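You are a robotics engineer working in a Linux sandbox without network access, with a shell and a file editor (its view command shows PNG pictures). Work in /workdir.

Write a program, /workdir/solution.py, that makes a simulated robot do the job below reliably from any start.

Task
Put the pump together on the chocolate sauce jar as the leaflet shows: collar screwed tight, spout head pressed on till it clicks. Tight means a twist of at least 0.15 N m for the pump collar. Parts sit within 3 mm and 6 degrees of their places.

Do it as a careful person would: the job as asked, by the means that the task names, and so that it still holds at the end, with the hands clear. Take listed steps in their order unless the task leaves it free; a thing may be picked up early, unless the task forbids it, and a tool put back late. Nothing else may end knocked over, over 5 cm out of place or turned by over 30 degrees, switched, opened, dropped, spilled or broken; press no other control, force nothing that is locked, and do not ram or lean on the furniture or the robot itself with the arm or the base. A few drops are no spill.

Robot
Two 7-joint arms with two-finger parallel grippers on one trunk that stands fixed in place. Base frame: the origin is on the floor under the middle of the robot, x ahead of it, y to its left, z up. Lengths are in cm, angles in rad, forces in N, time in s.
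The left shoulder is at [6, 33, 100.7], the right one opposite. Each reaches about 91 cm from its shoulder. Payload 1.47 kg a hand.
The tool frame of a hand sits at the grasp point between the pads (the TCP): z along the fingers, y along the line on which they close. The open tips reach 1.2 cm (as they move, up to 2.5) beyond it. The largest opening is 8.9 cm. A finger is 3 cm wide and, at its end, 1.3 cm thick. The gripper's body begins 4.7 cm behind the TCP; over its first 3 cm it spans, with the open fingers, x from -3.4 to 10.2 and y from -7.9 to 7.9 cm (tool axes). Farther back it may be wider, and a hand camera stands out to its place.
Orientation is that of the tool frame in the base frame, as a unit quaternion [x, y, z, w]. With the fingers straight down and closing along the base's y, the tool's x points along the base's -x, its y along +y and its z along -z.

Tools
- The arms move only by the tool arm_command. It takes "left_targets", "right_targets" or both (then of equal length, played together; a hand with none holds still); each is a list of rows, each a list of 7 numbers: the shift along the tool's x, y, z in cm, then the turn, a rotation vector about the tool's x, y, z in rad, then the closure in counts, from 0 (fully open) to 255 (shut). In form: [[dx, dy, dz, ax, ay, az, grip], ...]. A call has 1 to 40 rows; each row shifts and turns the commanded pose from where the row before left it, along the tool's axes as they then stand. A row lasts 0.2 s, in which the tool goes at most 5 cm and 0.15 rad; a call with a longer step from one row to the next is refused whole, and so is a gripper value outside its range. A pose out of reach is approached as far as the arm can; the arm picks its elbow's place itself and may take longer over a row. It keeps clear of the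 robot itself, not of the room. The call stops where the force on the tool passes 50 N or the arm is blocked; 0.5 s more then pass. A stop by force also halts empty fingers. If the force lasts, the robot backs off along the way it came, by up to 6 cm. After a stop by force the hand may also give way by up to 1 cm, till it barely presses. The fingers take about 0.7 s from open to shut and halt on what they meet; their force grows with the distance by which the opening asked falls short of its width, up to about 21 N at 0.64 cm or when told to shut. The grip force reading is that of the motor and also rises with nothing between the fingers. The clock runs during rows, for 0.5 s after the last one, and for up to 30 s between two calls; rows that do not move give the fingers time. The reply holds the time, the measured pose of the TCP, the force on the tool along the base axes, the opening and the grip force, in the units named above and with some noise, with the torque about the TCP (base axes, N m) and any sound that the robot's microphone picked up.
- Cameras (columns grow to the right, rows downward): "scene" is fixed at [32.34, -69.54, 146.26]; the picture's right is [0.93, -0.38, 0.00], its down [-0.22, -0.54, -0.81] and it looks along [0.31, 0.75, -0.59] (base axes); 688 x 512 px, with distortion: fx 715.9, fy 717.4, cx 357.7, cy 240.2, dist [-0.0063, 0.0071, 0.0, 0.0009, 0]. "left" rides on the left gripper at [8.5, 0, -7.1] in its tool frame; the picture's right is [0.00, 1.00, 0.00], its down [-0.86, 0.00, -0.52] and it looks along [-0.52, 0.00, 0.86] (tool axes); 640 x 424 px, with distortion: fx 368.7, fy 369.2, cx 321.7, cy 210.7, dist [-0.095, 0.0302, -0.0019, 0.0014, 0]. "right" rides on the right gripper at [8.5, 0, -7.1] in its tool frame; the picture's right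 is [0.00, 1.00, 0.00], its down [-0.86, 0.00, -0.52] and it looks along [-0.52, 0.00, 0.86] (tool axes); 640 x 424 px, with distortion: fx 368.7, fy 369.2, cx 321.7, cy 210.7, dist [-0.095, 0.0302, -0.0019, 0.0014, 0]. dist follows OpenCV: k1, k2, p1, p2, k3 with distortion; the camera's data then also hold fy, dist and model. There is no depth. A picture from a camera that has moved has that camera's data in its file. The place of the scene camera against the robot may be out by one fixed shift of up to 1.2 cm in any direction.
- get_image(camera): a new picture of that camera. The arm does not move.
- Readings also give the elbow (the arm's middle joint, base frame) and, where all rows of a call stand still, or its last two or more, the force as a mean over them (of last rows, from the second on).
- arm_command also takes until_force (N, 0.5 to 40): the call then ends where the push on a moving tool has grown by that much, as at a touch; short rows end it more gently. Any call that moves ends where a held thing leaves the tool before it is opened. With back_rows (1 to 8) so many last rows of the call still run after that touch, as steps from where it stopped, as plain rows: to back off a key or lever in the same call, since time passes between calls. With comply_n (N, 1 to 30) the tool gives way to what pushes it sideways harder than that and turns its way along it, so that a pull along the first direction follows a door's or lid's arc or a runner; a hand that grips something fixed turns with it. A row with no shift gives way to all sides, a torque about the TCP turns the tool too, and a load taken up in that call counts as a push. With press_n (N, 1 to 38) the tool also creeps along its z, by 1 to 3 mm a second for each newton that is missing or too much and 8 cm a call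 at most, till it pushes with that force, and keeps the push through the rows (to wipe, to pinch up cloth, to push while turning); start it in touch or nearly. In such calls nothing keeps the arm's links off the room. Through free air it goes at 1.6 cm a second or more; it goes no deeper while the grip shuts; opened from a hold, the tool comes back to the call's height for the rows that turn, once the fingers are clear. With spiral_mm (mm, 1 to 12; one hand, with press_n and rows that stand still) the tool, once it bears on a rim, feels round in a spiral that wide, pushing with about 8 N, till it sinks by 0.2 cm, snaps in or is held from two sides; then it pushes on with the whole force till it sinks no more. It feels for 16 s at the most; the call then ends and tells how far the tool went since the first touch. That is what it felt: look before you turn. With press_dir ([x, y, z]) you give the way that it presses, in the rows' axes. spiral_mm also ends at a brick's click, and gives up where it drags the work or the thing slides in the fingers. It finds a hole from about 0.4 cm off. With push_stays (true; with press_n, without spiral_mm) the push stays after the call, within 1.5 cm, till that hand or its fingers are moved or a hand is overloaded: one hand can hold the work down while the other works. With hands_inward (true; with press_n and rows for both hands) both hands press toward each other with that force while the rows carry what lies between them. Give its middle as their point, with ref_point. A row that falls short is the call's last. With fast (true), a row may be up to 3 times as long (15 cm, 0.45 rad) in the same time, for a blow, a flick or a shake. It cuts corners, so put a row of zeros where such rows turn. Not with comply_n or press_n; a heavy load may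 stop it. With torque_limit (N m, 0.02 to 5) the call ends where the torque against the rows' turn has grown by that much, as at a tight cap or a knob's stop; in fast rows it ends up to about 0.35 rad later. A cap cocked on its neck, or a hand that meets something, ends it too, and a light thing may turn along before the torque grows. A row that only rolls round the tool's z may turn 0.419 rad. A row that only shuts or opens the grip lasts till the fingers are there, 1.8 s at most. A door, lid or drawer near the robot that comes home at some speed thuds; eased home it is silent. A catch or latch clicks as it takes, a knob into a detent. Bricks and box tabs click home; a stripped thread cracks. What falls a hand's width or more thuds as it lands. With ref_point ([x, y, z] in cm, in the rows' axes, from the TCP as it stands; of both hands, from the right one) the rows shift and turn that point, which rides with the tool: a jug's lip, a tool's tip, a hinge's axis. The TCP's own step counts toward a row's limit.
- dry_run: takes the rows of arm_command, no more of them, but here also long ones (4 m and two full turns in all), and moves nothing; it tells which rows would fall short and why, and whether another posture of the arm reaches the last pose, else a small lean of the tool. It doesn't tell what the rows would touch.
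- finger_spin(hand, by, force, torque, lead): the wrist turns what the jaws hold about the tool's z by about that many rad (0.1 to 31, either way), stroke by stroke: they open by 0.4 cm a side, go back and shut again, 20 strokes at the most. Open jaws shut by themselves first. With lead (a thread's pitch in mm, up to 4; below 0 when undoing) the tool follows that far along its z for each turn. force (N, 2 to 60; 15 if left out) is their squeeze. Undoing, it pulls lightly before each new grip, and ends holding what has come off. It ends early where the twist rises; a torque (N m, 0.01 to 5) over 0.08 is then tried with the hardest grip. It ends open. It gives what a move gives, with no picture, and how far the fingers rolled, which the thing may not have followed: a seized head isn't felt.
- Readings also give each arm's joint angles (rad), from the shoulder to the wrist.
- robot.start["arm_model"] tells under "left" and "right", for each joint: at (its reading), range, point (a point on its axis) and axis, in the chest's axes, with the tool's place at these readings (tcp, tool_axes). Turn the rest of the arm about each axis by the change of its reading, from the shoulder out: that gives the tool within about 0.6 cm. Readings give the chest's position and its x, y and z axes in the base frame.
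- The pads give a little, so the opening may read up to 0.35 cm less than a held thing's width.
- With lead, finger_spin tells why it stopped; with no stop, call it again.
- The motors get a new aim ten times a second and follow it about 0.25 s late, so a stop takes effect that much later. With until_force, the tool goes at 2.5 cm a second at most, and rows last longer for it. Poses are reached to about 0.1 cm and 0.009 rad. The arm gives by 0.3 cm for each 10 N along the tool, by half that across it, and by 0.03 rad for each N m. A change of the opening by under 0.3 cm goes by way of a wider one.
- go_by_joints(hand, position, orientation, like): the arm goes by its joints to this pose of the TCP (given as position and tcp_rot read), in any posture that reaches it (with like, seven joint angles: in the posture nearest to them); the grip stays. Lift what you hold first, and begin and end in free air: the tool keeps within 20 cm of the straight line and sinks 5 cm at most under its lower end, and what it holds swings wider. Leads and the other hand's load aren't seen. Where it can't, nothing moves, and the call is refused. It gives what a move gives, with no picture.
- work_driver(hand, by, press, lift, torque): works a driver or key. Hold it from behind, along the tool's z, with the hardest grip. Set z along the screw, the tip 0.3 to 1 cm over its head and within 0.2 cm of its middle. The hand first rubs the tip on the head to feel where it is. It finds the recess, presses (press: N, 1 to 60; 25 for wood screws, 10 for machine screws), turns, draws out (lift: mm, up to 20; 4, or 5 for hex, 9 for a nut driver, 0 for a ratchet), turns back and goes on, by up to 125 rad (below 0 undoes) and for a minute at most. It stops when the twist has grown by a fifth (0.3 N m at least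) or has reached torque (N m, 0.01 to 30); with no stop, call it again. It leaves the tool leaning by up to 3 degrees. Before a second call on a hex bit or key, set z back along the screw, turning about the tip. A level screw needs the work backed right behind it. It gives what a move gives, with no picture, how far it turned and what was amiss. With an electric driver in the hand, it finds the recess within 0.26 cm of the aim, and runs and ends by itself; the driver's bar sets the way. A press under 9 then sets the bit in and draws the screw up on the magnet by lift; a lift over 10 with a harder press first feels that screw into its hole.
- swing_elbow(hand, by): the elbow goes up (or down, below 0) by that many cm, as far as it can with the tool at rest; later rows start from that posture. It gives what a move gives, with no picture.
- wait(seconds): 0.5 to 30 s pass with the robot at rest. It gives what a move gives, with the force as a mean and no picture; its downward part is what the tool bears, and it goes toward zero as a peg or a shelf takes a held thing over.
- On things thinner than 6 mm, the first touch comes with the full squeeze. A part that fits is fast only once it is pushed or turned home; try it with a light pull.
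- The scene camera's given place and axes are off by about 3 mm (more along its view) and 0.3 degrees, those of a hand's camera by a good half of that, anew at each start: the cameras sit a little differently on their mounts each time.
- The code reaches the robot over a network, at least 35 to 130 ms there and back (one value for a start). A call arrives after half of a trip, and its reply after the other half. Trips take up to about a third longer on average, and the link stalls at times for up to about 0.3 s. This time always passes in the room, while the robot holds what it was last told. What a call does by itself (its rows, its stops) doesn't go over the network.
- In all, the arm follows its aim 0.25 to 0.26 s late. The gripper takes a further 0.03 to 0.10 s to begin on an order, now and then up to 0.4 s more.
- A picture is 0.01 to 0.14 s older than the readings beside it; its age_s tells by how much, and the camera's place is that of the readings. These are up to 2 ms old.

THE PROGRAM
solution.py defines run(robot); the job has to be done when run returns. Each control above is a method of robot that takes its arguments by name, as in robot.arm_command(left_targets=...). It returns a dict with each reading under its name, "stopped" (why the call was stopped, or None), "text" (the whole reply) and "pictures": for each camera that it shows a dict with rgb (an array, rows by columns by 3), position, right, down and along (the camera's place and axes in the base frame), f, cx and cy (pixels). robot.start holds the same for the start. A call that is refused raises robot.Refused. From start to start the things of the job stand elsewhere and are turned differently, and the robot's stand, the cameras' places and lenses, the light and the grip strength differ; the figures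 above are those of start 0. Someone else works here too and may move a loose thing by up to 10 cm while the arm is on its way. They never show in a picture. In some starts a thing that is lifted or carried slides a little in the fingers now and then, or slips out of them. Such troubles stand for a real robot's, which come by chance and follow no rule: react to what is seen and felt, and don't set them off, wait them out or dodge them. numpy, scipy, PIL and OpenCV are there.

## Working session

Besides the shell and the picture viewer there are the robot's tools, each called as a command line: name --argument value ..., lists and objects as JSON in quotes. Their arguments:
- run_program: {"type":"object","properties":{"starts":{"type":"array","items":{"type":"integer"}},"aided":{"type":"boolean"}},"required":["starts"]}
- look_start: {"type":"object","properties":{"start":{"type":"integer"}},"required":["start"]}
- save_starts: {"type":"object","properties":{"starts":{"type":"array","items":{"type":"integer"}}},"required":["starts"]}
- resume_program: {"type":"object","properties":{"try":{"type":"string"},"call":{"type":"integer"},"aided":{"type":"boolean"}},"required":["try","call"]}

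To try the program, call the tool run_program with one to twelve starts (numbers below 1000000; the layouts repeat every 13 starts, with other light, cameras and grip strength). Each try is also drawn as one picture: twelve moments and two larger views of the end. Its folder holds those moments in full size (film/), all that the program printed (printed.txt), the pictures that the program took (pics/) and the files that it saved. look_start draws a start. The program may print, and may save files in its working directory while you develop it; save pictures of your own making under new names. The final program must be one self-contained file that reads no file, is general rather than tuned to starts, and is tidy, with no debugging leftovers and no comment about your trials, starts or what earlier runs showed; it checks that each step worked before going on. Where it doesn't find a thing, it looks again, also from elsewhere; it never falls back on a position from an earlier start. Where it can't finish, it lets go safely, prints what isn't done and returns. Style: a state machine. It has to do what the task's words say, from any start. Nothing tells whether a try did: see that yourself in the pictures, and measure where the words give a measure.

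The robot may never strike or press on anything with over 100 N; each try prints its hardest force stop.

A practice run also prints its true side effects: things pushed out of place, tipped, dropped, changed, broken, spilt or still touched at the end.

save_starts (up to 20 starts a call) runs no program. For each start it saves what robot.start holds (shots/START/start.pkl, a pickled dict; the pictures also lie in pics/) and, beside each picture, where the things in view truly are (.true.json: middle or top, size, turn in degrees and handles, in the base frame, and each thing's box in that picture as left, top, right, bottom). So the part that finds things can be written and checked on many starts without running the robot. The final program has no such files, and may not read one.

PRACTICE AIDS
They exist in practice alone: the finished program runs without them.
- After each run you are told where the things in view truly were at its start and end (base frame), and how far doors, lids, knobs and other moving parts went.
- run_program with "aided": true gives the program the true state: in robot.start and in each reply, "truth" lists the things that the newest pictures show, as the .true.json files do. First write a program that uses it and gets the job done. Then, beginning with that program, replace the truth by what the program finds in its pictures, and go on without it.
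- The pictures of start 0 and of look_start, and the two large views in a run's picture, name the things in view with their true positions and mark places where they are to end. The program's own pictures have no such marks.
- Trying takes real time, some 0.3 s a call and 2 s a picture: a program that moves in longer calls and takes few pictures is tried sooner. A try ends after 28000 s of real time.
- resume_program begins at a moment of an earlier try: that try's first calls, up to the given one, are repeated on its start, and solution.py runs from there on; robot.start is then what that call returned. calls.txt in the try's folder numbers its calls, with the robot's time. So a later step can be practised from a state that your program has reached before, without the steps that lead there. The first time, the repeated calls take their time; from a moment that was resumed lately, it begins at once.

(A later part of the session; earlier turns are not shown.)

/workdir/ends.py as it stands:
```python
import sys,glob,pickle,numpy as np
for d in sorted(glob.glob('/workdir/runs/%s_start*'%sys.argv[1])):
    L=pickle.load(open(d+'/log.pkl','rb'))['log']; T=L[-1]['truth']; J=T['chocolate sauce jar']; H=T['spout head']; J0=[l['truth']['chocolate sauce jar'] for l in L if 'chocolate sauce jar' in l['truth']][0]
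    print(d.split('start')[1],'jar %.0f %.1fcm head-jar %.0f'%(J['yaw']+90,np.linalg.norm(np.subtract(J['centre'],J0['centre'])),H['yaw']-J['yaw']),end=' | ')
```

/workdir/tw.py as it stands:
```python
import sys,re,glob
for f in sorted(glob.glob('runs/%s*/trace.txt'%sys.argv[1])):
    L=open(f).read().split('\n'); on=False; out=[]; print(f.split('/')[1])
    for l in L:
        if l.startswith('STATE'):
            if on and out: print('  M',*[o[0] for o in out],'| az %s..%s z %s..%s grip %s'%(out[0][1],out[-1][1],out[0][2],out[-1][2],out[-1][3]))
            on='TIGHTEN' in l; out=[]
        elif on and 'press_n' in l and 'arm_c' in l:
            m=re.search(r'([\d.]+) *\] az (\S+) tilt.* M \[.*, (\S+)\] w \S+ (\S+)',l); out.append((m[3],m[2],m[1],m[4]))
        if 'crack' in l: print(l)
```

```bash
cd /workdir && cp sol_047.py solution.py; for d in runs/048*; do echo -n "${d#*start}: "; grep "> edge" $d/trace.txt | awk '$4<12{printf "%s %s>%s  ",$3,$4,$5}'; echo " noroute $(grep -c 'no route' $d/trace.txt)"; done; python3 ends.py 048; echo; python3 tw.py 048 | paste - - | cut -c5-130; python3 drops.py 048
```

```text
131: coll 6>13  spou 10>13   noroute 1
132: barr 11>13  spri 5>5  plun 11>13  spou 4>4   noroute 0
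133: spri 4>9  coll 6>7   noroute 0
134: barr 7>7  plun 11>13   noroute 0
135: spri 8>12  plun 11>13  spou 5>12   noroute 0
136:  noroute 1
137: spri 7>10  plun 6>13  spou 7>7   noroute 1
138: barr 11>11  spri 6>6  spri 8>8  spou 5>8   noroute 1
139: coll 4>13   noroute 0
140: spri 10>13  plun 11>13  coll 8>13   noroute 0
142: spri 9>9   noroute 0
310: barr 7>9  spou 4>8   noroute 0
131 jar -2 0.2cm head-jar -1 | 132 jar -3 0.1cm head-jar 0 | 133 jar 0 0.1cm head-jar 0 | 134 jar -3 0.2cm head-jar -1 | 135 jar -2 0.2cm head-jar 0 | 136 jar -2 0.3cm head-jar 0 | 137 jar -3 0.3cm head-jar 0 | 138 jar -1 0.3cm head-jar 0 | 139 jar -2 0.1cm head-jar -1 | 140 jar 0 0.1cm head-jar 0 | 142 jar 0 0.1cm head-jar 0 | 310 jar 0 0.2cm head-jar -1 | 
start131	  M -0.08 0.17 0.15 0.27 0.3 0.21 0.36 0.41 0.22 | az -0.9..-8.8 z 90.69..90.6 grip 28.0
start132	  M 0.14 0.21 0.29 0.29 0.29 0.28 0.35 0.31 | az 49.5..42.8 z 90.57..90.57 grip 27.5
start133	  M -0.05 0.25 0.18 0.26 0.2 0.32 0.24 0.28 0.25 | az 49.3..41.4 z 90.59..90.54 grip 26.3
start134	  M 0.16 0.25 0.26 0.24 0.27 0.3 0.31 0.21 | az 31.0..24.3 z 90.68..90.64 grip 21.2
start135	  M 0.01 0.22 0.24 0.29 0.3 0.35 0.32 0.27 | az 33.0..26.2 z 90.61..90.59 grip 27.6
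start136	  M -0.07 0.17 0.19 0.27 0.4 0.37 0.42 0.28 | az 10.0..3.4 z 90.69..90.67 grip 27.7
start137	  M -0.05 0.21 0.3 0.3 0.35 0.34 0.3 0.35 | az 58.0..51.5 z 90.67..90.63 grip 27.7
start138	  M 0.01 0.24 0.12 0.15 0.23 0.21 0.15 0.31 0.34 0.43 0.28 | az 52.2..42.1 z 90.68..90.58 grip 26.1
start139	  M 0.08 0.19 0.26 0.28 0.41 0.41 0.27 | az 39.1..33.5 z 90.49..90.48 grip 27.5
start140	  M -0.04 0.09 0.12 0.15 0.21 0.25 0.27 0.25 0.24 0.33 0.29 | az 30.4..20.4 z 90.69..90.55 grip 26.1
start142	  M -0.07 0.13 0.24 0.2 0.3 0.34 0.33 0.28 | az 45.6..39.2 z 90.62..90.57 grip 26.9
start310	  M -0.09 0.13 0.14 0.16 0.18 0.21 0.29 0.33 0.31 0.21 | az 27.4..18.5 z 90.59..90.48 grip 26.1
048:136 spring h 4 went 0.1 | 048:137 barrel h 12 went 11.3 | 048:137 plunger h 17 went 5.3 | 048:138 spring h 13 went 1.7 | 048:142 collar h 3 went 1.3 | 
```

```bash
cd /workdir && cat vt.py | head -40
```

```text
# offline harness for the vision code
import sys,pickle,time,glob
sys.path.insert(0,'/workdir')
exec(''.join(open('/workdir/src/'+f).read() for f in('a_geometry.py','b_plan.py','c_parts.py','d_vision.py','d2_search.py','d3_choice.py')))
from mont import load,mont
np.set_printoptions(precision=2,suppress=True,linewidth=200)
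TN={'barrel':'pump barrel','spring':'pump spring','plunger':'pump plunger','collar':'pump collar','spout head':'spout head'}
def true_pose(t,part):
    if part is JAR: return Pose([*t['centre'][:2],74.8],yaw(t['yaw']-90))
    R=yaw(t['yaw']-90)@rotation([0,np.radians(t['tilt']),0]) if t['tilt']>15 else yaw(t['yaw']-90)
    return Pose(np.array(t['centre'])-R@[2.2 if part is HEAD else 0,0,(2 if part is SPRING else part.length/2)],R)
BY={p.name:p for p in PARTS}
class FA:
    def __init__(s,hand): s.hand=hand; s.mount_error=np.zeros(6); s.load=None
class Run:
    def __init__(s,d):
        s.d=d if '/' in str(d) else f'/workdir/runs/026_start{d}'; s.L=load(s.d); s.arms={h:FA(h) for h in HANDS}; s.arms['left'].other=s.arms['right']; s.arms['right'].other=s.arms['left']; s.c={}
    def idx(s,*tags): return [i for i,p in enumerate(s.L) if p['tag'] in tags]
    def tool(s,i,h=None):
        p=s.L[i]; h=h or p['cam']; return Pose(p['state'][h+'_position'],Rotation.from_quat(p['state'][h+'_tcp_rot']).as_matrix())
    def view(s,i):
        if i not in s.c:
            p=s.L[i]
            for h,a in s.arms.items(): a.pose=s.tool(i,h); a.opening=p['state'][h+'_width']
            if 'job' in p:
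                for h,a in s.arms.items():
                    a.mount_error=p['job']['mount'][h]; l=p['job']['loads'].get(h); a.load=l and Load(BY[l[0]],Pose(*l[1]),l[2],None)
            s.c[i]=View(s.arms[p['cam']],p); s.c[i].rgb=p['rgb']
        return s.c[i]
    def true(s,i,part): return true_pose(s.L[i]['truth'][TN.get(part.name,'chocolate sauce jar')],part)
def draw(view,thing,pose,covers=(),size=420,zoom=None,margin=25):
    t=Trace(view,thing,pose,covers,4); im=view.rgb.copy(); im=(255*(im/255.)**.7).astype(np.uint8); im[~view.free,2]=170
    px=t.pixels if len(t.pixels) else view.project(pose.p)[None]
    c=(px.min(0)+px.max(0))/2; z=zoom or size/((px.max(0)-px.min(0)).max()+2*margin)
    out=cv2.warpAffine(im,np.array([[z,0,size/2-z*c[0]],[0,z,size/2-z*c[1]]]),(size,size),flags=cv2.INTER_CUBIC)
    if len(t.pixels):
        f,st=t.peaks()
        for p,o,g in zip(px,t.outline,(np.abs(f)<1.6)&(st>.2)): cv2.circle(out,tuple(np.round(((p-c)*z+size/2)*8).astype(int)),8,((0,255,0) if o else (0,200,255)) if g else ((255,0,0) if o else (255,0,255)),-1,shift=3)
    return out
X,Y,Z=np.eye(3)
```

```bash
cd /workdir && cmp solution.py sol_047.py && echo same && wc -l src/*.py solution.py && diff -r src src_047 | head -150
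```

```text
same
   120 src/a_geometry.py
   395 src/b_plan.py
   131 src/c_parts.py
   236 src/d2_search.py
   172 src/d3_choice.py
   290 src/d_vision.py
   491 src/e_job.py
  1819 solution.py
  3654 total
diff -r src/b_plan.py src_047/b_plan.py
331,336d330
<     def free_run(self, poses, obstacles):
<         """As many of the poses as the arm can follow from here with ease and well clear of everything."""
<         postures, strains = self.model.follow(self.q[None], poses)
<         free = [strain[0] < 2.2 and self.is_clear(q, obstacles) for q, strain in zip(postures, strains)]
<         return poses[:[*free, False].index(False)]
< 
diff -r src/e_job.py src_047/e_job.py
27d26
<     DRAW_IN = "bring it away from the table's edge"
222,230d220
<         return State.DRAW_IN
< 
<     def draw_in(self):
<         """Bring a part that was taken near the table's front edge well over the board, as far as the way is free."""
<         arm, bench = self.arm, self.bench
<         short = bench.jar.p[0] - 5 - (arm.pose @ arm.load.held).p[0]
<         lines = [[arm.aim.shifted([x, x * drift, 0]) for x in np.arange(1.5, short, 1.5)] for drift in (0, -0.7, 0.7)]
<         if line := max((arm.free_run(line, bench.obstacles()) for line in lines), key=len):
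<             arm.move(line[-1], step=2.0)
```

```bash
cd /workdir && cat src/e_job.py
```

```text
# ---------------------------------------------------------------------------
# The job
# ---------------------------------------------------------------------------

SURVEY_SPOTS = ((-16, 19, 0), (-6, 14, -15), (-20, 33, -25))  # left hand's x and y from the jar, and azimuth
FEELING_PATTERN = ((0, 0), (0.22, 0), (-0.22, 0), (0, 0.22), (0, -0.22))
LOOK_HEIGHT = 7.0
TOUCH_FORCE = 4
HOLD_DOWN_SHARE = 0.5  # of the grip force: with a harder push the pads would slide down the collar
CLICK_FORCE = 18
SEATING_TORQUE = 0.22  # a rise that tells that the collar has run down its thread
TIGHT_TORQUE = 0.22  # the least twist that counts as tight, with a margin
SPOUT_TOLERANCE = 1.5
LEAN_TOLERANCE = 0.2
TURNING_TILT = 44
AWKWARD_COST = 7.5
MOST_VISITS = 14


class State(enum.Enum):
    SURVEY = "find the jar and the parts"
    CALIBRATE = "calibrate the cameras on the jar"
    PICK = "take it"
    MAKE_ROOM = "make room to take it"
    DRAW_IN = "bring it away from the table's edge"
    CARRY = "carry it to the jar"
    ALIGN = "line it up"
    INSERT = "set it in"
    PRESS = "press it on till it clicks"
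    CHECK = "see it in its place"
    SCREW = "screw it down"
    TIGHTEN = "screw it tight"
    AIM = "turn the spout to the label"
    PUT_DOWN = "put it down to take it anew"
    BACK_OFF = "move freely"
    DONE = "finish"


class Stuck(Exception):
    """The job cannot go on."""


class Job:
    """The state machine. Each state is a method that returns the next state."""

    def __init__(self, robot):
        readings = dict(robot.start)
        self.arms = [Arm(robot, hand, readings) for hand in HANDS]
        self.arms[0].other, self.arms[1].other = self.arms[::-1]
        self.arm = self.arms[0]  # the arm at work
        self.bench = Bench()
        self.visits = Counter()
        self.failures = []  # tool poses of grasps that came to nothing
        self.calibrated = self.tight = False
        self.turn = self.mouth = None  # how the held part is turned over the pump, and where it is to enter

    def run(self):
        state = State.SURVEY
        try:
            while state is not State.DONE:
                state = self.step(state)
        except Exception as reason:  # whatever ends the job, the hands still let go safely
            missing = ", ".join(part.name for part in PARTS[len(self.bench.fitted):])
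            print(f"Not fitted: {missing}. {reason}")
        for action in (self.put_down, *(partial(self.park, arm) for arm in self.arms)):
            try:
                action()
            except (Dropped, Blocked):
                self.back_off()

    def step(self, state):
        self.visits[state, self.bench.part] += 1
        if self.tries(state) > MOST_VISITS:
            raise Stuck(f"At the {self.bench.part.name}, could not {state.value}.")
        try:
            return getattr(self, state.name.lower())()
        except (Dropped, Blocked):
            return State.BACK_OFF

    def tries(self, state):
        return self.visits[state, self.bench.part]

    # -- moving and looking ------------------------------------------------

    @property
    def middle(self):
        """The jar's foot; until the jar is found, a point at table height in front of the robot."""
        return self.bench.jar.p if self.bench.jar else self.arm.model.shoulder * [1, 0, 1] + [66, 0, -26]

    def go(self, arm, *poses):
        unknown = Obstacles(self.middle[2] + 12, self.middle[0] + 18, [])
        return arm.travel(list(poses), self.bench.obstacles() if self.bench.jar else unknown)

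    def park(self, arm):
        pose = Pose([42, arm.side * 42, self.middle[2] + 32], tool_axes(0, 30))
        if not arm.pose.is_near(pose, 2, 10):
            self.go(arm, pose)

    def view_of_pump(self, arm, azimuth, tilt, height, distance):
        """A picture centred on the pump's axis at that height, or None if the arm cannot get there."""
        R = tool_axes(azimuth, tilt)
        if not self.go(arm, Pose(self.middle + UP * height - R @ (CAMERA_PLACE + CAMERA_LOOK * distance), R)):
            return None
        arm.grip(FULL_OPENING)
        return arm.look()

    def inspect(self, tilt, height, outward, attempt):
        """A picture that shows the jar, from another side with each attempt, or None."""
        sides = [(arm, turn) for turn in (outward, outward + 20, -20) for arm in (self.arm, self.arm.other)]
        for arm, turn in sides[(attempt - 1) % len(sides):]:
            self.park(arm.other)
            view = self.view_of_pump(arm, facing(arm, self.bench) - arm.side * turn, tilt, height, 24)
            if view and self.bench.see_jar([view]):
                return view
        return None

    def views_from_above(self, x, y, azimuth):
        views, waiting = [], [arm for arm in self.arms if not arm.load]
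        for arm in waiting * 2:
            pose = Pose(self.middle + [x, arm.side * y, 31], tool_axes(arm.side * azimuth, 40))
            if arm in waiting and self.go(arm, pose):
                waiting.remove(arm)
                arm.grip(FULL_OPENING)
                views.append(arm.look())
            elif arm in waiting:
                self.park(arm.other)
        return views

    def holding(self, height, place):
        """The tool pose that holds the part upright over that place, that high above the jar's foot."""
        return Pose([*place[:2], self.bench.floor + height], yaw(self.turn)) @ self.arm.load.held.inverse()

    @property
    def held_height(self):
        return (self.arm.pose @ self.arm.load.held).p[2] - self.bench.floor

    # -- states ------------------------------------------------------------

    def survey(self):
        """Look over the board, from one spot after another until everything is found."""
        bench, views, seen = self.bench, [], False
        if self.arm.load:
            self.park(self.arm)
        else:
            bench.in_the_way = None
        loose = [part for part in (BARREL, COLLAR, HEAD, PLUNGER, SPRING)
                 if part not in bench.fitted and not (self.arm.load and part is bench.part)]
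        for spot in np.roll(SURVEY_SPOTS, 1 - self.tries(State.SURVEY), 0):
            views += self.views_from_above(*spot)
            bench.jar = bench.jar or find_jar(views)
            seen = bench.jar and bench.see_jar(views)
            if seen:
                bench.see_label(views)
                loose = [part for part in loose if not bench.see_loose(part, views)]
                if not loose:
                    break
        if not seen:
            return State.SURVEY
        bench.see_stands(views)
        if not self.calibrated:
            return State.CALIBRATE
        return State.CARRY if self.arm.load else State.CHECK if bench.part in loose else State.PICK

    def calibrate(self):
        bench, fits = self.bench, []
        for arm in self.arms[::-1]:
            self.park(arm.other)
            views = [self.view_of_pump(arm, facing(arm, bench) + turn, tilt, NECK_TOP, 21)
                     for turn, tilt in ((-35, 45), (35, 45), (0, 75))]
            good = [one for view in views if view
                    if (one := fit(JAR, bench.jar, [view], shifts(0.5, *LEVEL, UP))).good]
            if len(good) < 2:
                return State.SURVEY
            fits += good
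        floor = bench.floor
        bench.jar = calibrate(bench.jar, fits, self.arms)
        bench.places = {part: pose.raised(bench.floor - floor) for part, pose in bench.places.items()}
        self.calibrated = True
        return State.PICK

    def pick(self):
        bench, part = self.bench, self.bench.part
        if part not in bench.places:
            return State.SURVEY
        expected, grasps = bench.places[part], best_grasps(self.arms, bench, self.failures)
        if not grasps or grasps[0].cost > AWKWARD_COST + 1.5 * self.tries(State.MAKE_ROOM):
            return State.MAKE_ROOM
        for grasp in grasps[:8]:
            tool = grasp.tool(expected)
            self.park(grasp.arm.other)
            grasp.arm.grip(grasp.opening)
            if self.go(grasp.arm, tool.lifted(LOOK_HEIGHT), tool):
                break
            self.failures.append(tool)
        else:
            return State.SURVEY
        arm = self.arm = grasp.arm
        if not bench.see_loose(part, [arm.look()]):
            self.failures.append(tool)
            return State.SURVEY
        pose = bench.places[part]
        if not pose.is_near(expected, 1.2, 12):
            return State.PICK

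        tool = grasp.tool(pose)
        arm.reach(tool.lifted(LOOK_HEIGHT - 1))
        if not arm.move(tool, step=1.0, until_force=TOUCH_FORCE + 1)["stopped"]:
            arm.settle(tool, 0.2)
        if arm.pose.is_near(tool, 0.4, 3):
            arm.grip(0)
        if arm.closure < 255 or not arm.grips(grasp.width):
            self.failures.append(tool)
            arm.grip(grasp.opening)
            arm.reach(tool.lifted(LOOK_HEIGHT))
            return State.SURVEY
        held = part.right_way_up(arm.pose.inverse() @ bench.places.pop(part))
        held = held.turned(rotation(np.cross(held.axis, held.axis * [1, 0, 1])), np.zeros(3))
        arm.load = Load(part, Pose(held.p * [1, 0, 1], held.R), arm.opening, unit(tool.R[2] * [1, 0, 1]))
        arm.move(arm.aim.lifted(4.5), step=1.0)
        return State.DRAW_IN

    def draw_in(self):
        """Bring a part that was taken near the table's front edge well over the board, as far as the way is free."""
        arm, bench = self.arm, self.bench
        short = bench.jar.p[0] - 5 - (arm.pose @ arm.load.held).p[0]
        lines = [[arm.aim.shifted([x, x * drift, 0]) for x in np.arange(1.5, short, 1.5)] for drift in (0, -0.7, 0.7)]
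        if line := max((arm.free_run(line, bench.obstacles()) for line in lines), key=len):
            arm.move(line[-1], step=2.0)
        return State.CARRY

    def make_room(self):
        """Shove a part that is hard to take to a better spot; failing that, take its nearest neighbour away."""
        bench = self.bench
        for arm, start, end in best_nudges(self.arms, bench)[:10]:
            self.park(arm.other)
            arm.grip(0)
            if self.go(arm, start.raised(LOOK_HEIGHT), start, end):
                arm.move(start, end, step=0.6, until_force=TOUCH_FORCE + 1)
                arm.move(arm.aim.shifted(unit(start.p - end.p) * 0.7), arm.aim.raised(LOOK_HEIGHT))
                return State.SURVEY
        distances = {part: np.linalg.norm(pose.p - bench.places[bench.part].p) for part, pose in bench.places.items()}
        neighbours = [part for part in distances if 0 < distances[part] < 15]
        bench.in_the_way = min(neighbours, key=distances.get, default=None)
        return State.PICK if bench.in_the_way else State.SURVEY

    def carry(self):
        """Bring the part to a spot from which its hand's camera sees the pump."""
        arm, bench, entry = self.arm, self.bench, self.bench.part.entry
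        if bench.in_the_way or not (arm.grips(arm.load.width) and can_fit(bench, [arm.load.held], arm.load.width)[0]):
            return State.PUT_DOWN
        jar = bench.jar.p
        for _, self.turn in placements(arm, bench, arm.load.held):
            over = self.holding(entry + 2.5, jar)
            aside = over.shifted(yaw(over.azimuth) @ [-5.5, 3.5 * arm.side, 1.5])
            if self.go(arm, aside, over, self.holding(min(entry - 4, bench.part.release), jar)):
                return State.ALIGN
            self.park(arm.other)
        return State.PUT_DOWN

    def align(self):
        """Measure the pump's mouth and the held part with both cameras, a quarter turn apart."""
        arm, bench, part = self.arm, self.bench, self.bench.part
        aside = arm.look()
        bench.see_jar([aside])
        jar = bench.jar.p
        over = self.holding(part.entry + 1.2, jar)
        if np.linalg.norm(over.p - arm.pose.p) > 10:
            return State.CARRY
        if arm.move(over.raised(1.3), over, step=1.0, still=1, until_force=TOUCH_FORCE + 1)["stopped"]:
            arm.move(arm.aim.raised(2.5), still=1)
        across = []
        for turn in (90, 70, 50, 110):
            if view := self.view_of_pump(arm.other, over.azimuth + arm.side * turn, 88, part.entry, 25):
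                across.append(view)
                break
        if not bench.see_jar([aside, *across]):
            return State.SURVEY
        if np.linalg.norm(bench.jar.p - jar) > 1.0:
            return State.CARRY
        before, held = arm.load.held, bench.see_in_hand(arm, [arm.look(), *across])
        arm.load.held = held or before
        if not (held and held.is_near(before, 1.0, 8) and arm.grips(arm.load.width)):
            arm.move(arm.aim.raised(3.0))
            return State.CARRY if held else State.PUT_DOWN
        self.mouth = bench.see_rod_tip([aside, *across]) if PLUNGER in bench.fitted else bench.jar.p
        return State.INSERT

    def lower(self, place, start, enough, goal):
        """Lower the part from start to goal, feeling round the place if it stops before it is low enough."""
        arm = self.arm
        for offset in FEELING_PATTERN:
            spot = place + yaw(arm.aim.azimuth) @ [*offset, 0]
            arm.reach(self.holding(start, spot), 0.12)
            arm.move(self.holding(goal, spot), step=0.3, until_force=TOUCH_FORCE)
            if self.held_height < enough:
                return True
            arm.move(arm.aim.raised(start - self.held_height), step=0.8)
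        return False

    def lowest_height(self):
        """How far the held part can be lowered into the pump before the hand or the arm would touch anything."""
        arm, bench = self.arm, self.bench
        heights = np.arange(bench.part.entry, bench.part.seat - 0.4, -0.1)
        tools = [self.holding(height, bench.jar.p) for height in heights]
        links = arm.model.link_spheres(arm.model.follow(arm.q[None], tools)[0][:, 0])
        gaps = bench.obstacles().gap(np.concatenate([placed(hand_spheres(arm.opening), *stacked(tools)), links], 1))
        return heights[np.minimum.accumulate(gaps) > 0.35].min(initial=bench.part.release)

    def insert(self):
        arm, bench, part = self.arm, self.bench, self.bench.part
        start, jar = part.entry + 0.7, bench.jar.p
        if part is HEAD:
            if self.lower(self.mouth, start, part.entry - 0.3, part.seat):
                return State.PRESS
        elif part is COLLAR:
            if (self.lower(self.mouth, start, part.entry - 3.4, part.entry - 4)
                    and self.lower(jar, FLANGE_TOP + 0.6, NECK_TOP, part.seat)):
                return self.leave_on_pump()
        else:
            lowest = self.lowest_height()
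            if self.lower(jar, start, min(lowest + 0.8, part.release + 0.2), lowest):
                return self.leave_on_pump()
        return self.withdraw()

    def leave_on_pump(self):
        self.bench.places[self.bench.part] = Pose(self.bench.jar.p + UP * self.bench.part.seat, yaw(self.turn))
        self.arm.let_go()
        return State.CHECK

    def withdraw(self):
        """Lift the part off the pump, to line it up again or, every third time, to take it anew."""
        arm = self.arm
        arm.move(arm.aim.raised(self.bench.part.entry + 2.5 - self.held_height), step=1.0)
        return State.CARRY if self.tries(State.INSERT) % 3 else State.PUT_DOWN

    def press(self):
        arm = self.arm
        reply = arm.move(still=12, press_n=CLICK_FORCE, press_dir=(arm.pose.R.T @ -UP).tolist())
        if "snap" not in reply["text"]:
            before = arm.pose
            if not arm.move(before.raised(3.0), step=0.3, until_force=TOUCH_FORCE)["stopped"]:
                return self.withdraw()
            arm.move(before, step=0.5, until_force=TOUCH_FORCE)
        return self.leave_on_pump()

    def check(self):
        """See whether the part is on the pump, and how well it sits."""
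        bench, part = self.bench, self.bench.part
        tilt, height = (41, SPRING.seat) if part is SPRING else (75, NECK_TOP)
        view = self.inspect(tilt, height, 35 if part is HEAD else 0, self.tries(State.CHECK))
        bench.places.pop(part, None)
        pose = view and (bench.see_spring_in_barrel(view) if part is SPRING else bench.see_on_pump(part, view))
        if not pose:
            return State.SURVEY
        proud = pose.p[2] - bench.floor - part.seat
        if part is COLLAR and proud < THREAD_LENGTH + 0.5 and (proud > 0.3 or not self.tight):
            bench.places[part] = pose
            return State.SCREW
        if proud > 0.4:
            bench.places[part] = pose
            return State.PICK
        if part is HEAD:
            bench.places[part] = pose
            return State.AIM if bench.see_label([view]) else State.CHECK
        bench.fitted.append(part)
        return State.PICK

    def around(self, hold, height, azimuth):
        """The tool pose for a hold on a part that stands on the pump at that height."""
        return Pose(self.bench.jar.p + UP * (height + hold.height), tool_axes(azimuth, TURNING_TILT))

    def approach(self, arm, hold, height, start, end):
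        """Bring the open hand round the part on the pump, able to turn it from start to end."""
        sweep = [self.around(hold, height, azimuth) for azimuth in np.linspace(start, end, 3)]
        self.park(arm.other)
        arm.grip(hold.width + 1.9)
        if not self.go(arm, sweep[0].raised(LOOK_HEIGHT), *sweep):
            return False
        self.arm = arm
        if arm.move(sweep[0], step=1.0, until_force=TOUCH_FORCE + 1)["stopped"]:
            raise Blocked("the fingers met the pump")
        return True

    def close_on(self, hold, tool):
        self.arm.settle(tool, 0.2)
        self.arm.grip(0)
        if not self.arm.grips(hold.width):
            raise Blocked("the part is not between the fingers")

    def bear_on_collar(self, height, azimuth, look):
        """Take the collar anew and push down on it, so that the loose jar stays. Returns the options for that push."""
        arm, hold = self.arm, COLLAR.holds[0]
        arm.grip(hold.width + 1.9)
        arm.move(arm.aim.raised(1.5), self.around(hold, height + 1.5, azimuth), still=1)
        if look:
            self.bench.see_jar([arm.look()])
        self.close_on(hold, self.around(hold, height, azimuth))
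        inward = unit((arm.model.shoulder - arm.pose.p) * [1, 1, 0])  # an arm that bears down also shoves outwards
        press = {"press_n": HOLD_DOWN_SHARE * float(arm.reading("gripper_force")),
                 "press_dir": (arm.pose.R.T @ unit(0.16 * inward - UP)).tolist()}
        arm.move(still=5, push_stays=True, **press)
        return press

    def screw(self):
        """Turn the collar down by strokes, briskly while the thread runs free, till it seats."""
        bench, hold = self.bench, COLLAR.holds[0]
        height = bench.places[COLLAR].p[2] - bench.floor
        free = THREAD_LENGTH / THREAD_PITCH * 360 - 80 if height > COLLAR.seat + 0.6 else 0
        if not any(self.approach(arm, hold, height, facing(arm, bench) + 45, facing(arm, bench) - 45)
                   for arm in (self.arm, self.arm.other)):
            return State.CHECK
        arm, self.tight = self.arm, False
        for stroke in range(18):
            press = self.bear_on_collar(height, facing(arm, bench) + 45, look=stroke % 3 == 0)
            turn, pace = (min(free, 90), 0.1) if free > 15 else (68, 0.03)
            reply = arm.move(arm.aim.turned(yaw(-turn), arm.aim.p), turn=pace, torque_limit=SEATING_TORQUE, **press)
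            if reply["stopped"]:
                break
            free, height = free - turn, max(COLLAR.seat, height - turn / 360 * THREAD_PITCH)
        return State.TIGHTEN

    def tighten(self):
        """From where the pads last bit, turn the collar on by small steps, and measure the twist at rest after each."""
        arm, ahead, twists = self.arm, facing(self.arm, self.bench), [0.0] * 7
        press = self.bear_on_collar(COLLAR.seat, ahead + max(wrap(arm.pose.azimuth - ahead) + 2, -25), look=True)
        lowest = arm.pose.p[2] - 0.5  # farther down the finger tips would rub on the jar
        for _ in range(18):
            arm.move(arm.aim.turned(yaw(-1.2), arm.aim.p), still=2, push_stays=True, **press)
            twists.append(arm.reading("moment")[2])
            self.tight = self.tight or np.mean(twists[-3:]) > TIGHT_TORQUE
            if np.mean(twists[-7:]) > TIGHT_TORQUE or arm.pose.p[2] < lowest:
                break
        arm.move(still=1, **press)
        arm.let_go(LOOK_HEIGHT)
        return State.CHECK

    def aim(self):
        """Set the head right by one stroke, unless it stands straight with its spout to the label's middle."""
        bench, hold = self.bench, HEAD.holds[0]
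        view = self.inspect(38, HEAD.seat, 0, 1)
        pose = view and bench.see_on_pump(HEAD, view)
        if not pose:
            return State.CHECK
        bench.places[HEAD] = pose
        spout, lean = heading(pose.R[:, 0]), (pose.p - bench.jar.p) * [1, 1, 0]
        error = wrap(heading(bench.jar.R[:, 0]) - spout)
        slack = np.interp(self.tries(State.AIM), (1, 5), (1, 2))
        if abs(error) < SPOUT_TOLERANCE * slack and np.linalg.norm(lean) < LEAN_TOLERANCE * slack:
            bench.fitted.append(HEAD)
            return State.DONE
        strokes = [(abs(start + error - end) + (abs(start - ahead) + abs(end - ahead)) / 8 + 6 * (arm is not self.arm),
                    arm, start, end)
                   for arm in self.arms for ahead in [facing(arm, bench)]
                   for start in ahead + np.arange(-60, 61, 5) if not 30 < abs(wrap(start - spout)) < 135
                   for end in [np.clip(start + error, ahead - 60, ahead + 60)] if end != start]
        for _, arm, start, end in sorted(strokes, key=lambda stroke: stroke[0])[:20]:
            if self.approach(arm, hold, HEAD.seat, start, end):
                tip = rotation(np.cross(UP, lean) / (HEAD.seat + HEAD.length - NECK_TOP))
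                self.close_on(hold, self.around(hold, HEAD.seat, start).turned(tip, bench.jar.p + UP * NECK_TOP))
                arm.move(self.around(hold, HEAD.seat, end), turn=0.1, still=1, torque_limit=0.12)
                arm.let_go()
                break
        return State.AIM

    def put_down(self):
        """Set a held part down on a free spot of the board; failing a route, on what is below it."""
        arm = self.arm
        if arm.load:
            self.park(arm.other)
            goal = next((tool for tool in set_downs(arm, self.bench)[:12] if self.go(arm, tool.raised(5.0), tool)),
                        arm.aim.raised(self.bench.floor - arm.aim.p[2]))
            arm.move(goal.raised(-0.2), step=0.5, until_force=TOUCH_FORCE)
            arm.let_go()
        return State.SURVEY

    def back_off(self):
        """After a stop or a drop: open a hand that has no load, and lift the hands clear."""
        for arm in self.arms:
            with suppress(Dropped, Blocked):
                if arm.closure == 255 and not arm.load:
                    arm.grip(arm.opening + 2.0)
                arm.move(arm.aim.raised(np.clip(self.middle[2] + 28 - arm.aim.p[2], 0.5, 6.0)), until_force=15)
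        if self.arm.load:
            return State.CARRY
        return State.CHECK if self.calibrated and not self.bench.in_the_way else State.SURVEY


def run(robot):
    Job(robot).run()
```

```bash
cd /workdir && cat src/b_plan.py; cat build.sh
```

```text
# ---------------------------------------------------------------------------
# Kinematics and clearance
# ---------------------------------------------------------------------------

FULL_OPENING = 8.89
EASY_POSTURE = np.array([-0.6, 1.05, 1.35, 1.8, -1.6, 0.75, 0.9])
POSTURE_SPREAD = np.array([0.5, 0.3, 0.5, 0.4, 1.6, 0.8, 1.8])
LONGEST_SWING = np.array([0.3, 0.3, 0.3, 0.3, 0.4, 0.3, 0.6])


def tip_reach(opening):
    """How far the finger tips reach beyond the TCP."""
    return float(np.interp(opening, [0.0, 2.2, 4.4, 6.7, 8.9], [2.5, 2.5, 2.35, 1.9, 1.2]))


def hand_spheres(opening):
    """The gripper as spheres (x, y, z, radius) in the tool frame."""
    tip, half = tip_reach(opening), opening / 2
    spheres = [(9.3, 0, -8, 2.4), (6, 0, -11, 1.2), (0, 0, -16, 4.6), (0, 0, -20, 4.2), (0, 0, -24, 4.6)]
    spheres += [(x, 0, -6.1, 1.6) for x in (-0.6, 2.0)]
    for s in (-1, 1):
        spheres += [(x, s * (half + 0.65), tip - z, 0.65)
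                    for x in (-0.85, 0.0, 0.85) for z in (0.7, 1.8, 2.9, 4.0)]
        spheres += [(x, s * (half + 0.3), tip - 0.3, 0.3) for x in (-1.25, 1.25)]
        spheres += [(x, s * (half + 1.5), tip - 5.3, 1.3) for x in (-0.4, 0.4)]
        spheres += [(0, s * 7.2, -5.3, 1.0), (0, s * 7.3, -6.8, 1.1), (0, s * 5.8, -7.8, 1.1)]
        spheres += [(x, s * y, -6.1, 1.6) for x in (-0.6, 2.0) for y in (1.8, 3.6)]
        spheres += [(0.3, s * 1.8, z, 3.5) for z in (-9.5, -12.5)]
        spheres += [(-4.5, s * 0.8, z, 1.6) for z in (-8.8, -10.6)]
    return np.array(spheres, float)


def hand_boxes(opening):
    """The gripper as a camera sees it: boxes (by half sizes) drawn out from one point to another."""
    tip, half = tip_reach(opening), opening / 2
    boxes = [([0.7, 0, -6.5], [0, 0, -13], [3.0, 5.5, 1.6])]
    for s in (-1, 1):
        boxes += [([0, s * (half + 0.4), tip - 0.5], [0, s * (half + 0.4), tip - 3.8], [1.5, 0.4, 0.5]),
                  ([0, s * (half + 1.0), tip - 1.5], [0, s * (half + 1.2), tip - 4.0], [1.1, 0.5, 0.5]),
                  ([0, s * (half + 1.4), tip - 5.0], [0, s * (half + 1.4), tip - 5.5], [1.7, 1.1, 1.0]),
                  ([0, s * (half + 1.6), tip - 5.5], [0, s * 5.0, -6.0], [1.3, 1.2, 1.0])]
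    return [tuple(np.array(part, float) for part in box) for box in boxes]


def stacked(poses):
    return np.array([pose.p for pose in poses]), np.array([pose.R for pose in poses])


def placed(spheres, p, R):
    """Spheres of a moving frame, for many poses (p, R) of that frame."""
    centres = np.einsum("nij,mj->nmi", R, spheres[:, :3]) + p[:, None]
    return np.concatenate([centres, np.broadcast_to(spheres[:, 3:], (*centres.shape[:2], 1))], 2)


class Obstacles:
    """The board as a floor, the far side of the table as a wall, and cylinders."""

    def __init__(self, floor, wall, cylinders):
        self.floor, self.wall = floor, wall
        self.cylinders = cylinders

    def gap_to_things(self, spheres):
        centres, gap = spheres[..., :3], self.wall - spheres[..., 0]
        for foot, top, radius in self.cylinders:
            length = np.linalg.norm(top - foot)
            offset = centres - (foot + top) / 2
            height = offset @ ((top - foot) / length)
            out = np.sqrt(np.maximum((offset ** 2).sum(-1) - height ** 2, 0.0)) - radius
            over = np.abs(height) - length / 2
            gap = np.minimum(gap, np.hypot(np.maximum(out, 0), np.maximum(over, 0))
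                             + np.minimum(np.maximum(out, over), 0))
        return (gap - spheres[..., 3]).min(-1)

    def gap_to_floor(self, spheres):
        return (spheres[..., 2] - spheres[..., 3]).min(-1) - self.floor

    def gap(self, spheres):
        return np.minimum(self.gap_to_things(spheres), self.gap_to_floor(spheres))


class Kinematics:
    """One arm's model. Joint angles q come in batches, one posture to a row."""

    def __init__(self, start, hand):
        model, chest = start["arm_model"][hand], np.array(start["chest position"])
        self.side = 1 if hand == "left" else -1
        self.at = np.array(model["at"])
        self.low, self.high = np.array(model["range"]).T
        self.points = np.array(model["point"]) + chest
        self.axes = unit(np.array(model["axis"]))
        self.cross = np.array([np.cross(np.eye(3), axis) for axis in self.axes])
        self.tool = Pose(np.array(model["tcp"]) + chest, np.array(model["tool_axes"]).T)
        self.shoulder = self.points[0]
        spread = np.random.default_rng(0).normal(size=(48, 7)) * POSTURE_SPREAD
        spread[:6] = 0
        spread[:6, 6] = np.tile([0.0, -2.0, -3.4], 2)
        spread[3:6, 4:6] = 1.6, -1.6
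        self.seeds = np.clip(EASY_POSTURE + spread, self.low, self.high)

    def forward(self, q):
        """The TCP's place and axes, and a point on each joint's axis with that axis."""
        R, shift = np.tile(np.eye(3), (len(q), 1, 1)), np.zeros((len(q), 3))
        points, axes = np.empty((2, len(q), 7, 3))
        angle = (q - self.at)[..., None, None]
        for i, K in enumerate(self.cross):
            points[:, i], axes[:, i] = R @ self.points[i] + shift, R @ self.axes[i]
            R = R @ (np.eye(3) + np.sin(angle[:, i]) * K + (1 - np.cos(angle[:, i])) * (K @ K))
            shift = points[:, i] - R @ self.points[i]
        return R @ self.tool.p + shift, R @ self.tool.R, points, axes

    @staticmethod
    def jacobian(p, points, axes):
        return np.concatenate([np.cross(axes, p[:, None] - points) / 30, axes], 2).transpose(0, 2, 1)

    def solve(self, pose, q, rounds):
        """Least-motion steps from q to the pose, as the arm makes them; also who got there."""
        for _ in range(rounds + 1):
            p, R, points, axes = self.forward(q)
            error = np.c_[(pose.p - p) / 30, rotation_vector(pose.R @ R.transpose(0, 2, 1))]
            J = self.jacobian(p, points, axes)
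            JT = J.transpose(0, 2, 1)
            step = (JT @ np.linalg.solve(J @ JT + 5e-4 * np.eye(6), error[..., None]))[..., 0]
            step *= np.minimum(1, 0.4 / (np.abs(step).max(1, keepdims=True) + 1e-9))
            q = np.clip(q + step, self.low, self.high)
        return q, np.abs(error).max(1) < 3e-3

    def solve_place(self, places, q):
        """The postures nearest to q that put the TCP at these places, however it is turned."""
        for _ in range(12):
            p, _, points, axes = self.forward(q)
            J = self.jacobian(p, points, axes)[:, :3]
            JT = J.transpose(0, 2, 1)
            step = (JT @ np.linalg.solve(J @ JT + 0.02 * np.eye(3), (places - p)[..., None] / 30))[..., 0]
            q = np.clip(q + step, self.low + 0.05, self.high - 0.05)
        return q

    def strain(self, q):
        """0 for an easy posture, more near a joint's end or a singular one, infinite at them."""
        p, _, points, axes = self.forward(q)
        agility = np.linalg.svd(self.jacobian(p, points, axes), compute_uv=False)[:, -1]
        margin = np.minimum(q - self.low, self.high - q).min(1)
        margin = np.minimum(margin, np.minimum(2.95 - q[:, 3], 2.4 - q[:, 5]))
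        elbow = points[:, 3] - self.shoulder
        reach = unit(points[:, 5] - self.shoulder)
        outward = unit(np.cross(UP, reach))
        swivel = np.arctan2(self.side * (elbow * outward).sum(1), (elbow * np.cross(reach, outward)).sum(1))
        strain = (np.maximum(0, 1 - agility / 0.22) * 2 + np.maximum(0, 1 - margin / 0.6) * 1.5
                  + np.maximum(0, np.abs(swivel - 0.8) - 0.4))
        return np.where((agility < 0.045) | (margin < 0.1), np.inf, strain)

    def follow(self, q, poses):
        """The postures along the poses, and the worst strain up to each."""
        postures, strains, worst = [], [], np.zeros(len(q))
        for pose in poses:
            q, there = self.solve(pose, q, 3)
            worst = np.maximum(worst, np.where(there, self.strain(q), np.inf))
            postures.append(q)
            strains.append(worst)
        return np.array(postures), np.array(strains)

    def link_spheres(self, q):
        points = self.forward(q)[2]
        shoulder, elbow, wrist, flange = points[:, 0], points[:, 3], points[:, 5], points[:, 6]
        centres = [shoulder, (shoulder + elbow) / 2, elbow, (2 * elbow + wrist) / 3,
                   (elbow + 2 * wrist) / 3, wrist, flange]
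        radii = np.broadcast_to([[8.0], [9.0], [9.5], [9.0], [8.0], [7.5], [4.5]], (len(q), 7, 1))
        return np.concatenate([np.stack(centres, 1), radii], 2)


class Dropped(Exception):
    """What a hand held has left its fingers."""


class Blocked(Exception):
    """A move that should have been free was stopped or refused."""


@dataclass
class Load:
    part: object
    held: Pose  # the part in the tool frame
    width: float
    way_out: np.ndarray  # the tool's way back off the part, in the tool frame


class Arm:
    """One arm: its readings, its moves, and routes that keep it clear of the table's things."""

    def __init__(self, robot, hand, readings):
        self.robot, self.hand, self.readings = robot, hand, readings
        self.model = Kinematics(robot.start, hand)
        self.side = self.model.side
        self.aim = self.pose
        self.closure = 0
        self.load = None
        self.mount_error = np.zeros(6)
        self.other = None

    def reading(self, name):
        return np.array(self.readings[f"{self.hand}_{name}"], float)

    @property
    def pose(self):
        return Pose(self.reading("position"), Rotation.from_quat(self.reading("tcp_rot")).as_matrix())

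    @property
    def q(self):
        return self.reading("joint angles")

    @property
    def opening(self):
        return float(self.reading("width"))

    def grips(self, width):
        return abs(self.opening - width) < 0.45 and self.reading("gripper_force") > 5

    def note(self, reply, aim, may_stop=False):
        """Take in the reply to a move that should have left the tool at aim, and check what became of it."""
        self.readings.update(reply)
        arrived = aim and not reply["stopped"] and self.pose.is_near(aim, 0.4, 2)
        self.aim = aim if arrived else self.pose
        for arm in (self, self.other):
            if arm.load and (arm.opening < 0.35 or not arm.grips(arm.opening)):
                arm.load = None
                raise Dropped
        if reply["stopped"] and not may_stop:
            raise Blocked(reply["stopped"])

    def move(self, *poses, step=3.0, turn=0.14, still=0, **options):
        """Straight moves through the poses, then still rows. Returns the last reply."""
        steps = [self.aim] + along_path(self.aim, poses, step, turn)
        steps += steps[-1:] * still
        changes = [a.inverse() @ b for a, b in zip(steps, steps[1:])]
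        rows = [[*change.p.tolist(), *rotation_vector(change.R).tolist(), self.closure] for change in changes]
        for first in range(0, len(rows), 40):
            try:
                reply = self.robot.arm_command(**{f"{self.hand}_targets": rows[first:first + 40]}, **options)
            except self.robot.Refused as refusal:
                raise Blocked(str(refusal)) from refusal
            self.note(reply, None if "press_n" in options else steps[:first + 41][-1], may_stop=bool(options))
            if reply["stopped"]:
                break
        return reply

    def reach(self, pose, tolerance=0.4):
        """Move to a pose in free air, and make up for what the arm falls short of it."""
        self.move(pose, still=1)
        self.settle(pose, tolerance)

    def settle(self, pose, tolerance):
        for _ in range(3):
            if self.pose.is_near(pose, tolerance, 0.9):
                break
            self.aim = self.pose
            self.move(pose, still=1)

    def grip(self, opening):
        closure = int(np.clip(round(255 * (1 - opening / FULL_OPENING)), 0, 255))
        if closure != self.closure:
            self.closure = closure
            self.move(still=1)

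    def let_go(self, back=4.5):
        """Open the fingers and draw them off the way they came, but not downwards."""
        way = np.maximum(self.pose.R @ self.load.way_out, [-1, -1, 0]) if self.load else UP
        self.load = None
        self.grip(self.opening + 2.0)
        self.reach(self.pose.shifted(way * back))

    def look(self):
        return View(self, self.robot.get_image(camera=self.hand)["pictures"][self.hand])

    def spheres(self, q):
        p, R, _, _ = self.model.forward(q)
        hand = hand_spheres(self.opening)
        if self.load:
            hand = np.r_[hand, self.load.part.spheres(self.load.held)]
        return np.concatenate([placed(hand, p, R), self.model.link_spheres(q)], 1)

    def gap_to_other(self, spheres):
        other = self.other.spheres(self.other.q[None])[0]
        mine, other = spheres[:, spheres[0, :, 3] > 1.05], other[other[:, 3] > 1.05]
        distance = np.linalg.norm(mine[:, :, None, :3] - other[:, :3], axis=-1)
        return (distance - mine[:, :, None, 3] - other[:, 3]).min((1, 2))

    def strains(self, poses):
        """For each pose, the strain of the easiest posture that reaches it."""
        seeds = self.model.seeds[:10]
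        many = Pose(*(np.repeat(a, len(seeds), 0) for a in stacked(poses)))
        q, there = self.model.solve(many, np.tile(seeds, (len(poses), 1)), 22)
        return np.where(there, self.model.strain(q), np.inf).reshape(len(poses), -1).min(1)

    def posture_for(self, poses, obstacles):
        """The best posture in which to begin a run through the poses, and its strain."""
        model = self.model
        q, there = model.solve(poses[-1], np.r_[model.seeds, self.q[None]], 30)
        q = q[there & np.isfinite(model.strain(q))]
        if not len(q):
            return None, np.inf
        postures, strains = model.follow(q, [poses[-1]] + along_path(poses[-1], poses[-2::-1], 4.0))
        links = model.link_spheres(postures.reshape(-1, 7))
        gap = obstacles.gap(links).reshape(len(postures), -1).min(0)
        gap = np.minimum(gap, self.gap_to_other(self.spheres(postures[-1])))
        cost = (strains[-1] + 0.06 * np.abs(postures[-1] - self.q).sum(1)
                + 0.04 * np.abs(postures[-1] - EASY_POSTURE).sum(1) + np.where(gap < 1.0, np.inf, 0))
        best = cost.argmin()
        return (postures[-1, best], strains[-1, best]) if np.isfinite(cost[best]) else (None, np.inf)

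    def column(self, pose, q, obstacles):
        """Poses with postures, up from this one in steps, drawn in where the reach ends."""
        column = [(pose, q)]
        inward = unit((self.model.shoulder - pose.p) * [1, 1, 0])
        least = min(1.0, obstacles.gap_to_things(self.spheres(q[None]))[0] - 0.3)
        while pose.p[2] < obstacles.floor + 34:
            for pull in (0.0, 2.5, 6.0):
                higher = pose.shifted(UP * 4 + inward * pull)
                postures, strains = self.model.follow(q[None], along_path(pose, [higher], 2.0))
                if (strains[-1, 0] < 2.2 or pull > 5 and np.isfinite(strains[-1, 0])) \
                        and obstacles.gap_to_things(self.spheres(postures[:, 0])).min() > least:
                    break
            else:
                break
            pose, q = higher, postures[-1, 0]
            column.append((pose, q))
        return column

    def is_clear(self, q, obstacles):
        spheres = self.spheres(q)
        return obstacles.gap(spheres).min() > 2.0 and self.gap_to_other(spheres).min() > 2.0

    def free_run(self, poses, obstacles):
        """As many of the poses as the arm can follow from here with ease and well clear of everything."""
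        postures, strains = self.model.follow(self.q[None], poses)
        free = [strain[0] < 2.2 and self.is_clear(q, obstacles) for q, strain in zip(postures, strains)]
        return poses[:[*free, False].index(False)]

    def swing_is_clear(self, q0, q1, obstacles):
        q = np.linspace(q0, q1, 3 + int(np.abs(q1 - q0).max() / 0.1))
        p = self.model.forward(q)[0]
        return (np.linalg.norm(p - np.linspace(p[0], p[-1], len(p)), axis=1).max() < 10
                and p[:, 2].min() > min(p[0, 2], p[-1, 2]) - 3.5 and self.is_clear(q, obstacles))

    def swings_between(self, q0, q1, obstacles):
        """Postures that lead from q0 to q1 by short straight swings of the joints, or None."""
        ends = self.model.forward(np.array([q0, q1]))[0]
        count = 2 + int(np.abs((q1 - q0) / LONGEST_SWING).max())
        direct = np.linspace(q0, q1, count)
        for chain in (self.model.solve_place(np.linspace(*ends, count), direct), direct):
            if all(self.swing_is_clear(a, b, obstacles) for a, b in zip(chain, chain[1:])):
                return chain[1:]
        return None

    def swing(self, stops, goal):
        """Swing the joints through the postures to the goal, leaving out those that the robot refuses."""
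        p, R, _, _ = self.model.forward(stops)
        for q, pose in zip(stops, [*map(Pose, p[:-1], R[:-1]), goal]):
            with suppress(self.robot.Refused):
                reply = self.robot.go_by_joints(hand=self.hand, position=pose.p.tolist(), like=q.tolist(),
                                                orientation=Rotation.from_matrix(pose.R).as_quat().tolist())
                self.note(reply, pose)
        return self.pose.is_near(goal, 2, 6)

    def travel(self, poses, obstacles):
        """Go up, across and down to the first pose, in a posture that suits all the poses."""
        model = self.model
        q, strain = self.posture_for(poses, obstacles)
        if q is None:
            return False
        outs, ins = self.column(self.aim, self.q, obstacles), self.column(poses[0], q, obstacles)
        by_joints = None
        for height in np.arange(min(self.aim.p[2], poses[0].p[2]), obstacles.floor + 42, 4.0):
            rise, fall = ([c for c in column if c is column[0] or c[0].p[2] < height + 2]
                          for column in (outs, ins))
            up, down = [p for p, _ in rise[1:]], [p for p, _ in fall[::-1]]
            across = along_path(rise[-1][0], down[:1])
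            postures, strains = model.follow(rise[-1][1][None], across + along_path(down[0], down[1:] + poses[1:]))
            if strains[-1, 0] < strain + 0.4 and self.is_clear(postures[:len(across), 0], obstacles):
                self.move(*up, *down, still=1)
                return self.pose.is_near(poses[0], 2, 6)
            if by_joints is None:
                stops = self.swings_between(rise[-1][1], fall[-1][1], obstacles)
                by_joints = None if stops is None else (up, stops, down)
            else:
                break
        if by_joints is None:
            return False
        up, stops, down = by_joints
        if up:
            self.move(*up)
        if not self.swing(stops, down[0]):
            return False
        self.move(*down[1:], still=1)
        return self.pose.is_near(poses[0], 2, 6)


cd /workdir
F="src/a_geometry.py src/b_plan.py src/c_parts.py src/d_vision.py src/d2_search.py src/d3_choice.py src/e_job.py"
if [ "$1" = final ]; then cat $F > solution.py; else cat $F dev.py $1 > solution.py; fi
python3 -m py_compile solution.py; python3 -m pyflakes solution.py 2>/dev/null | head
```

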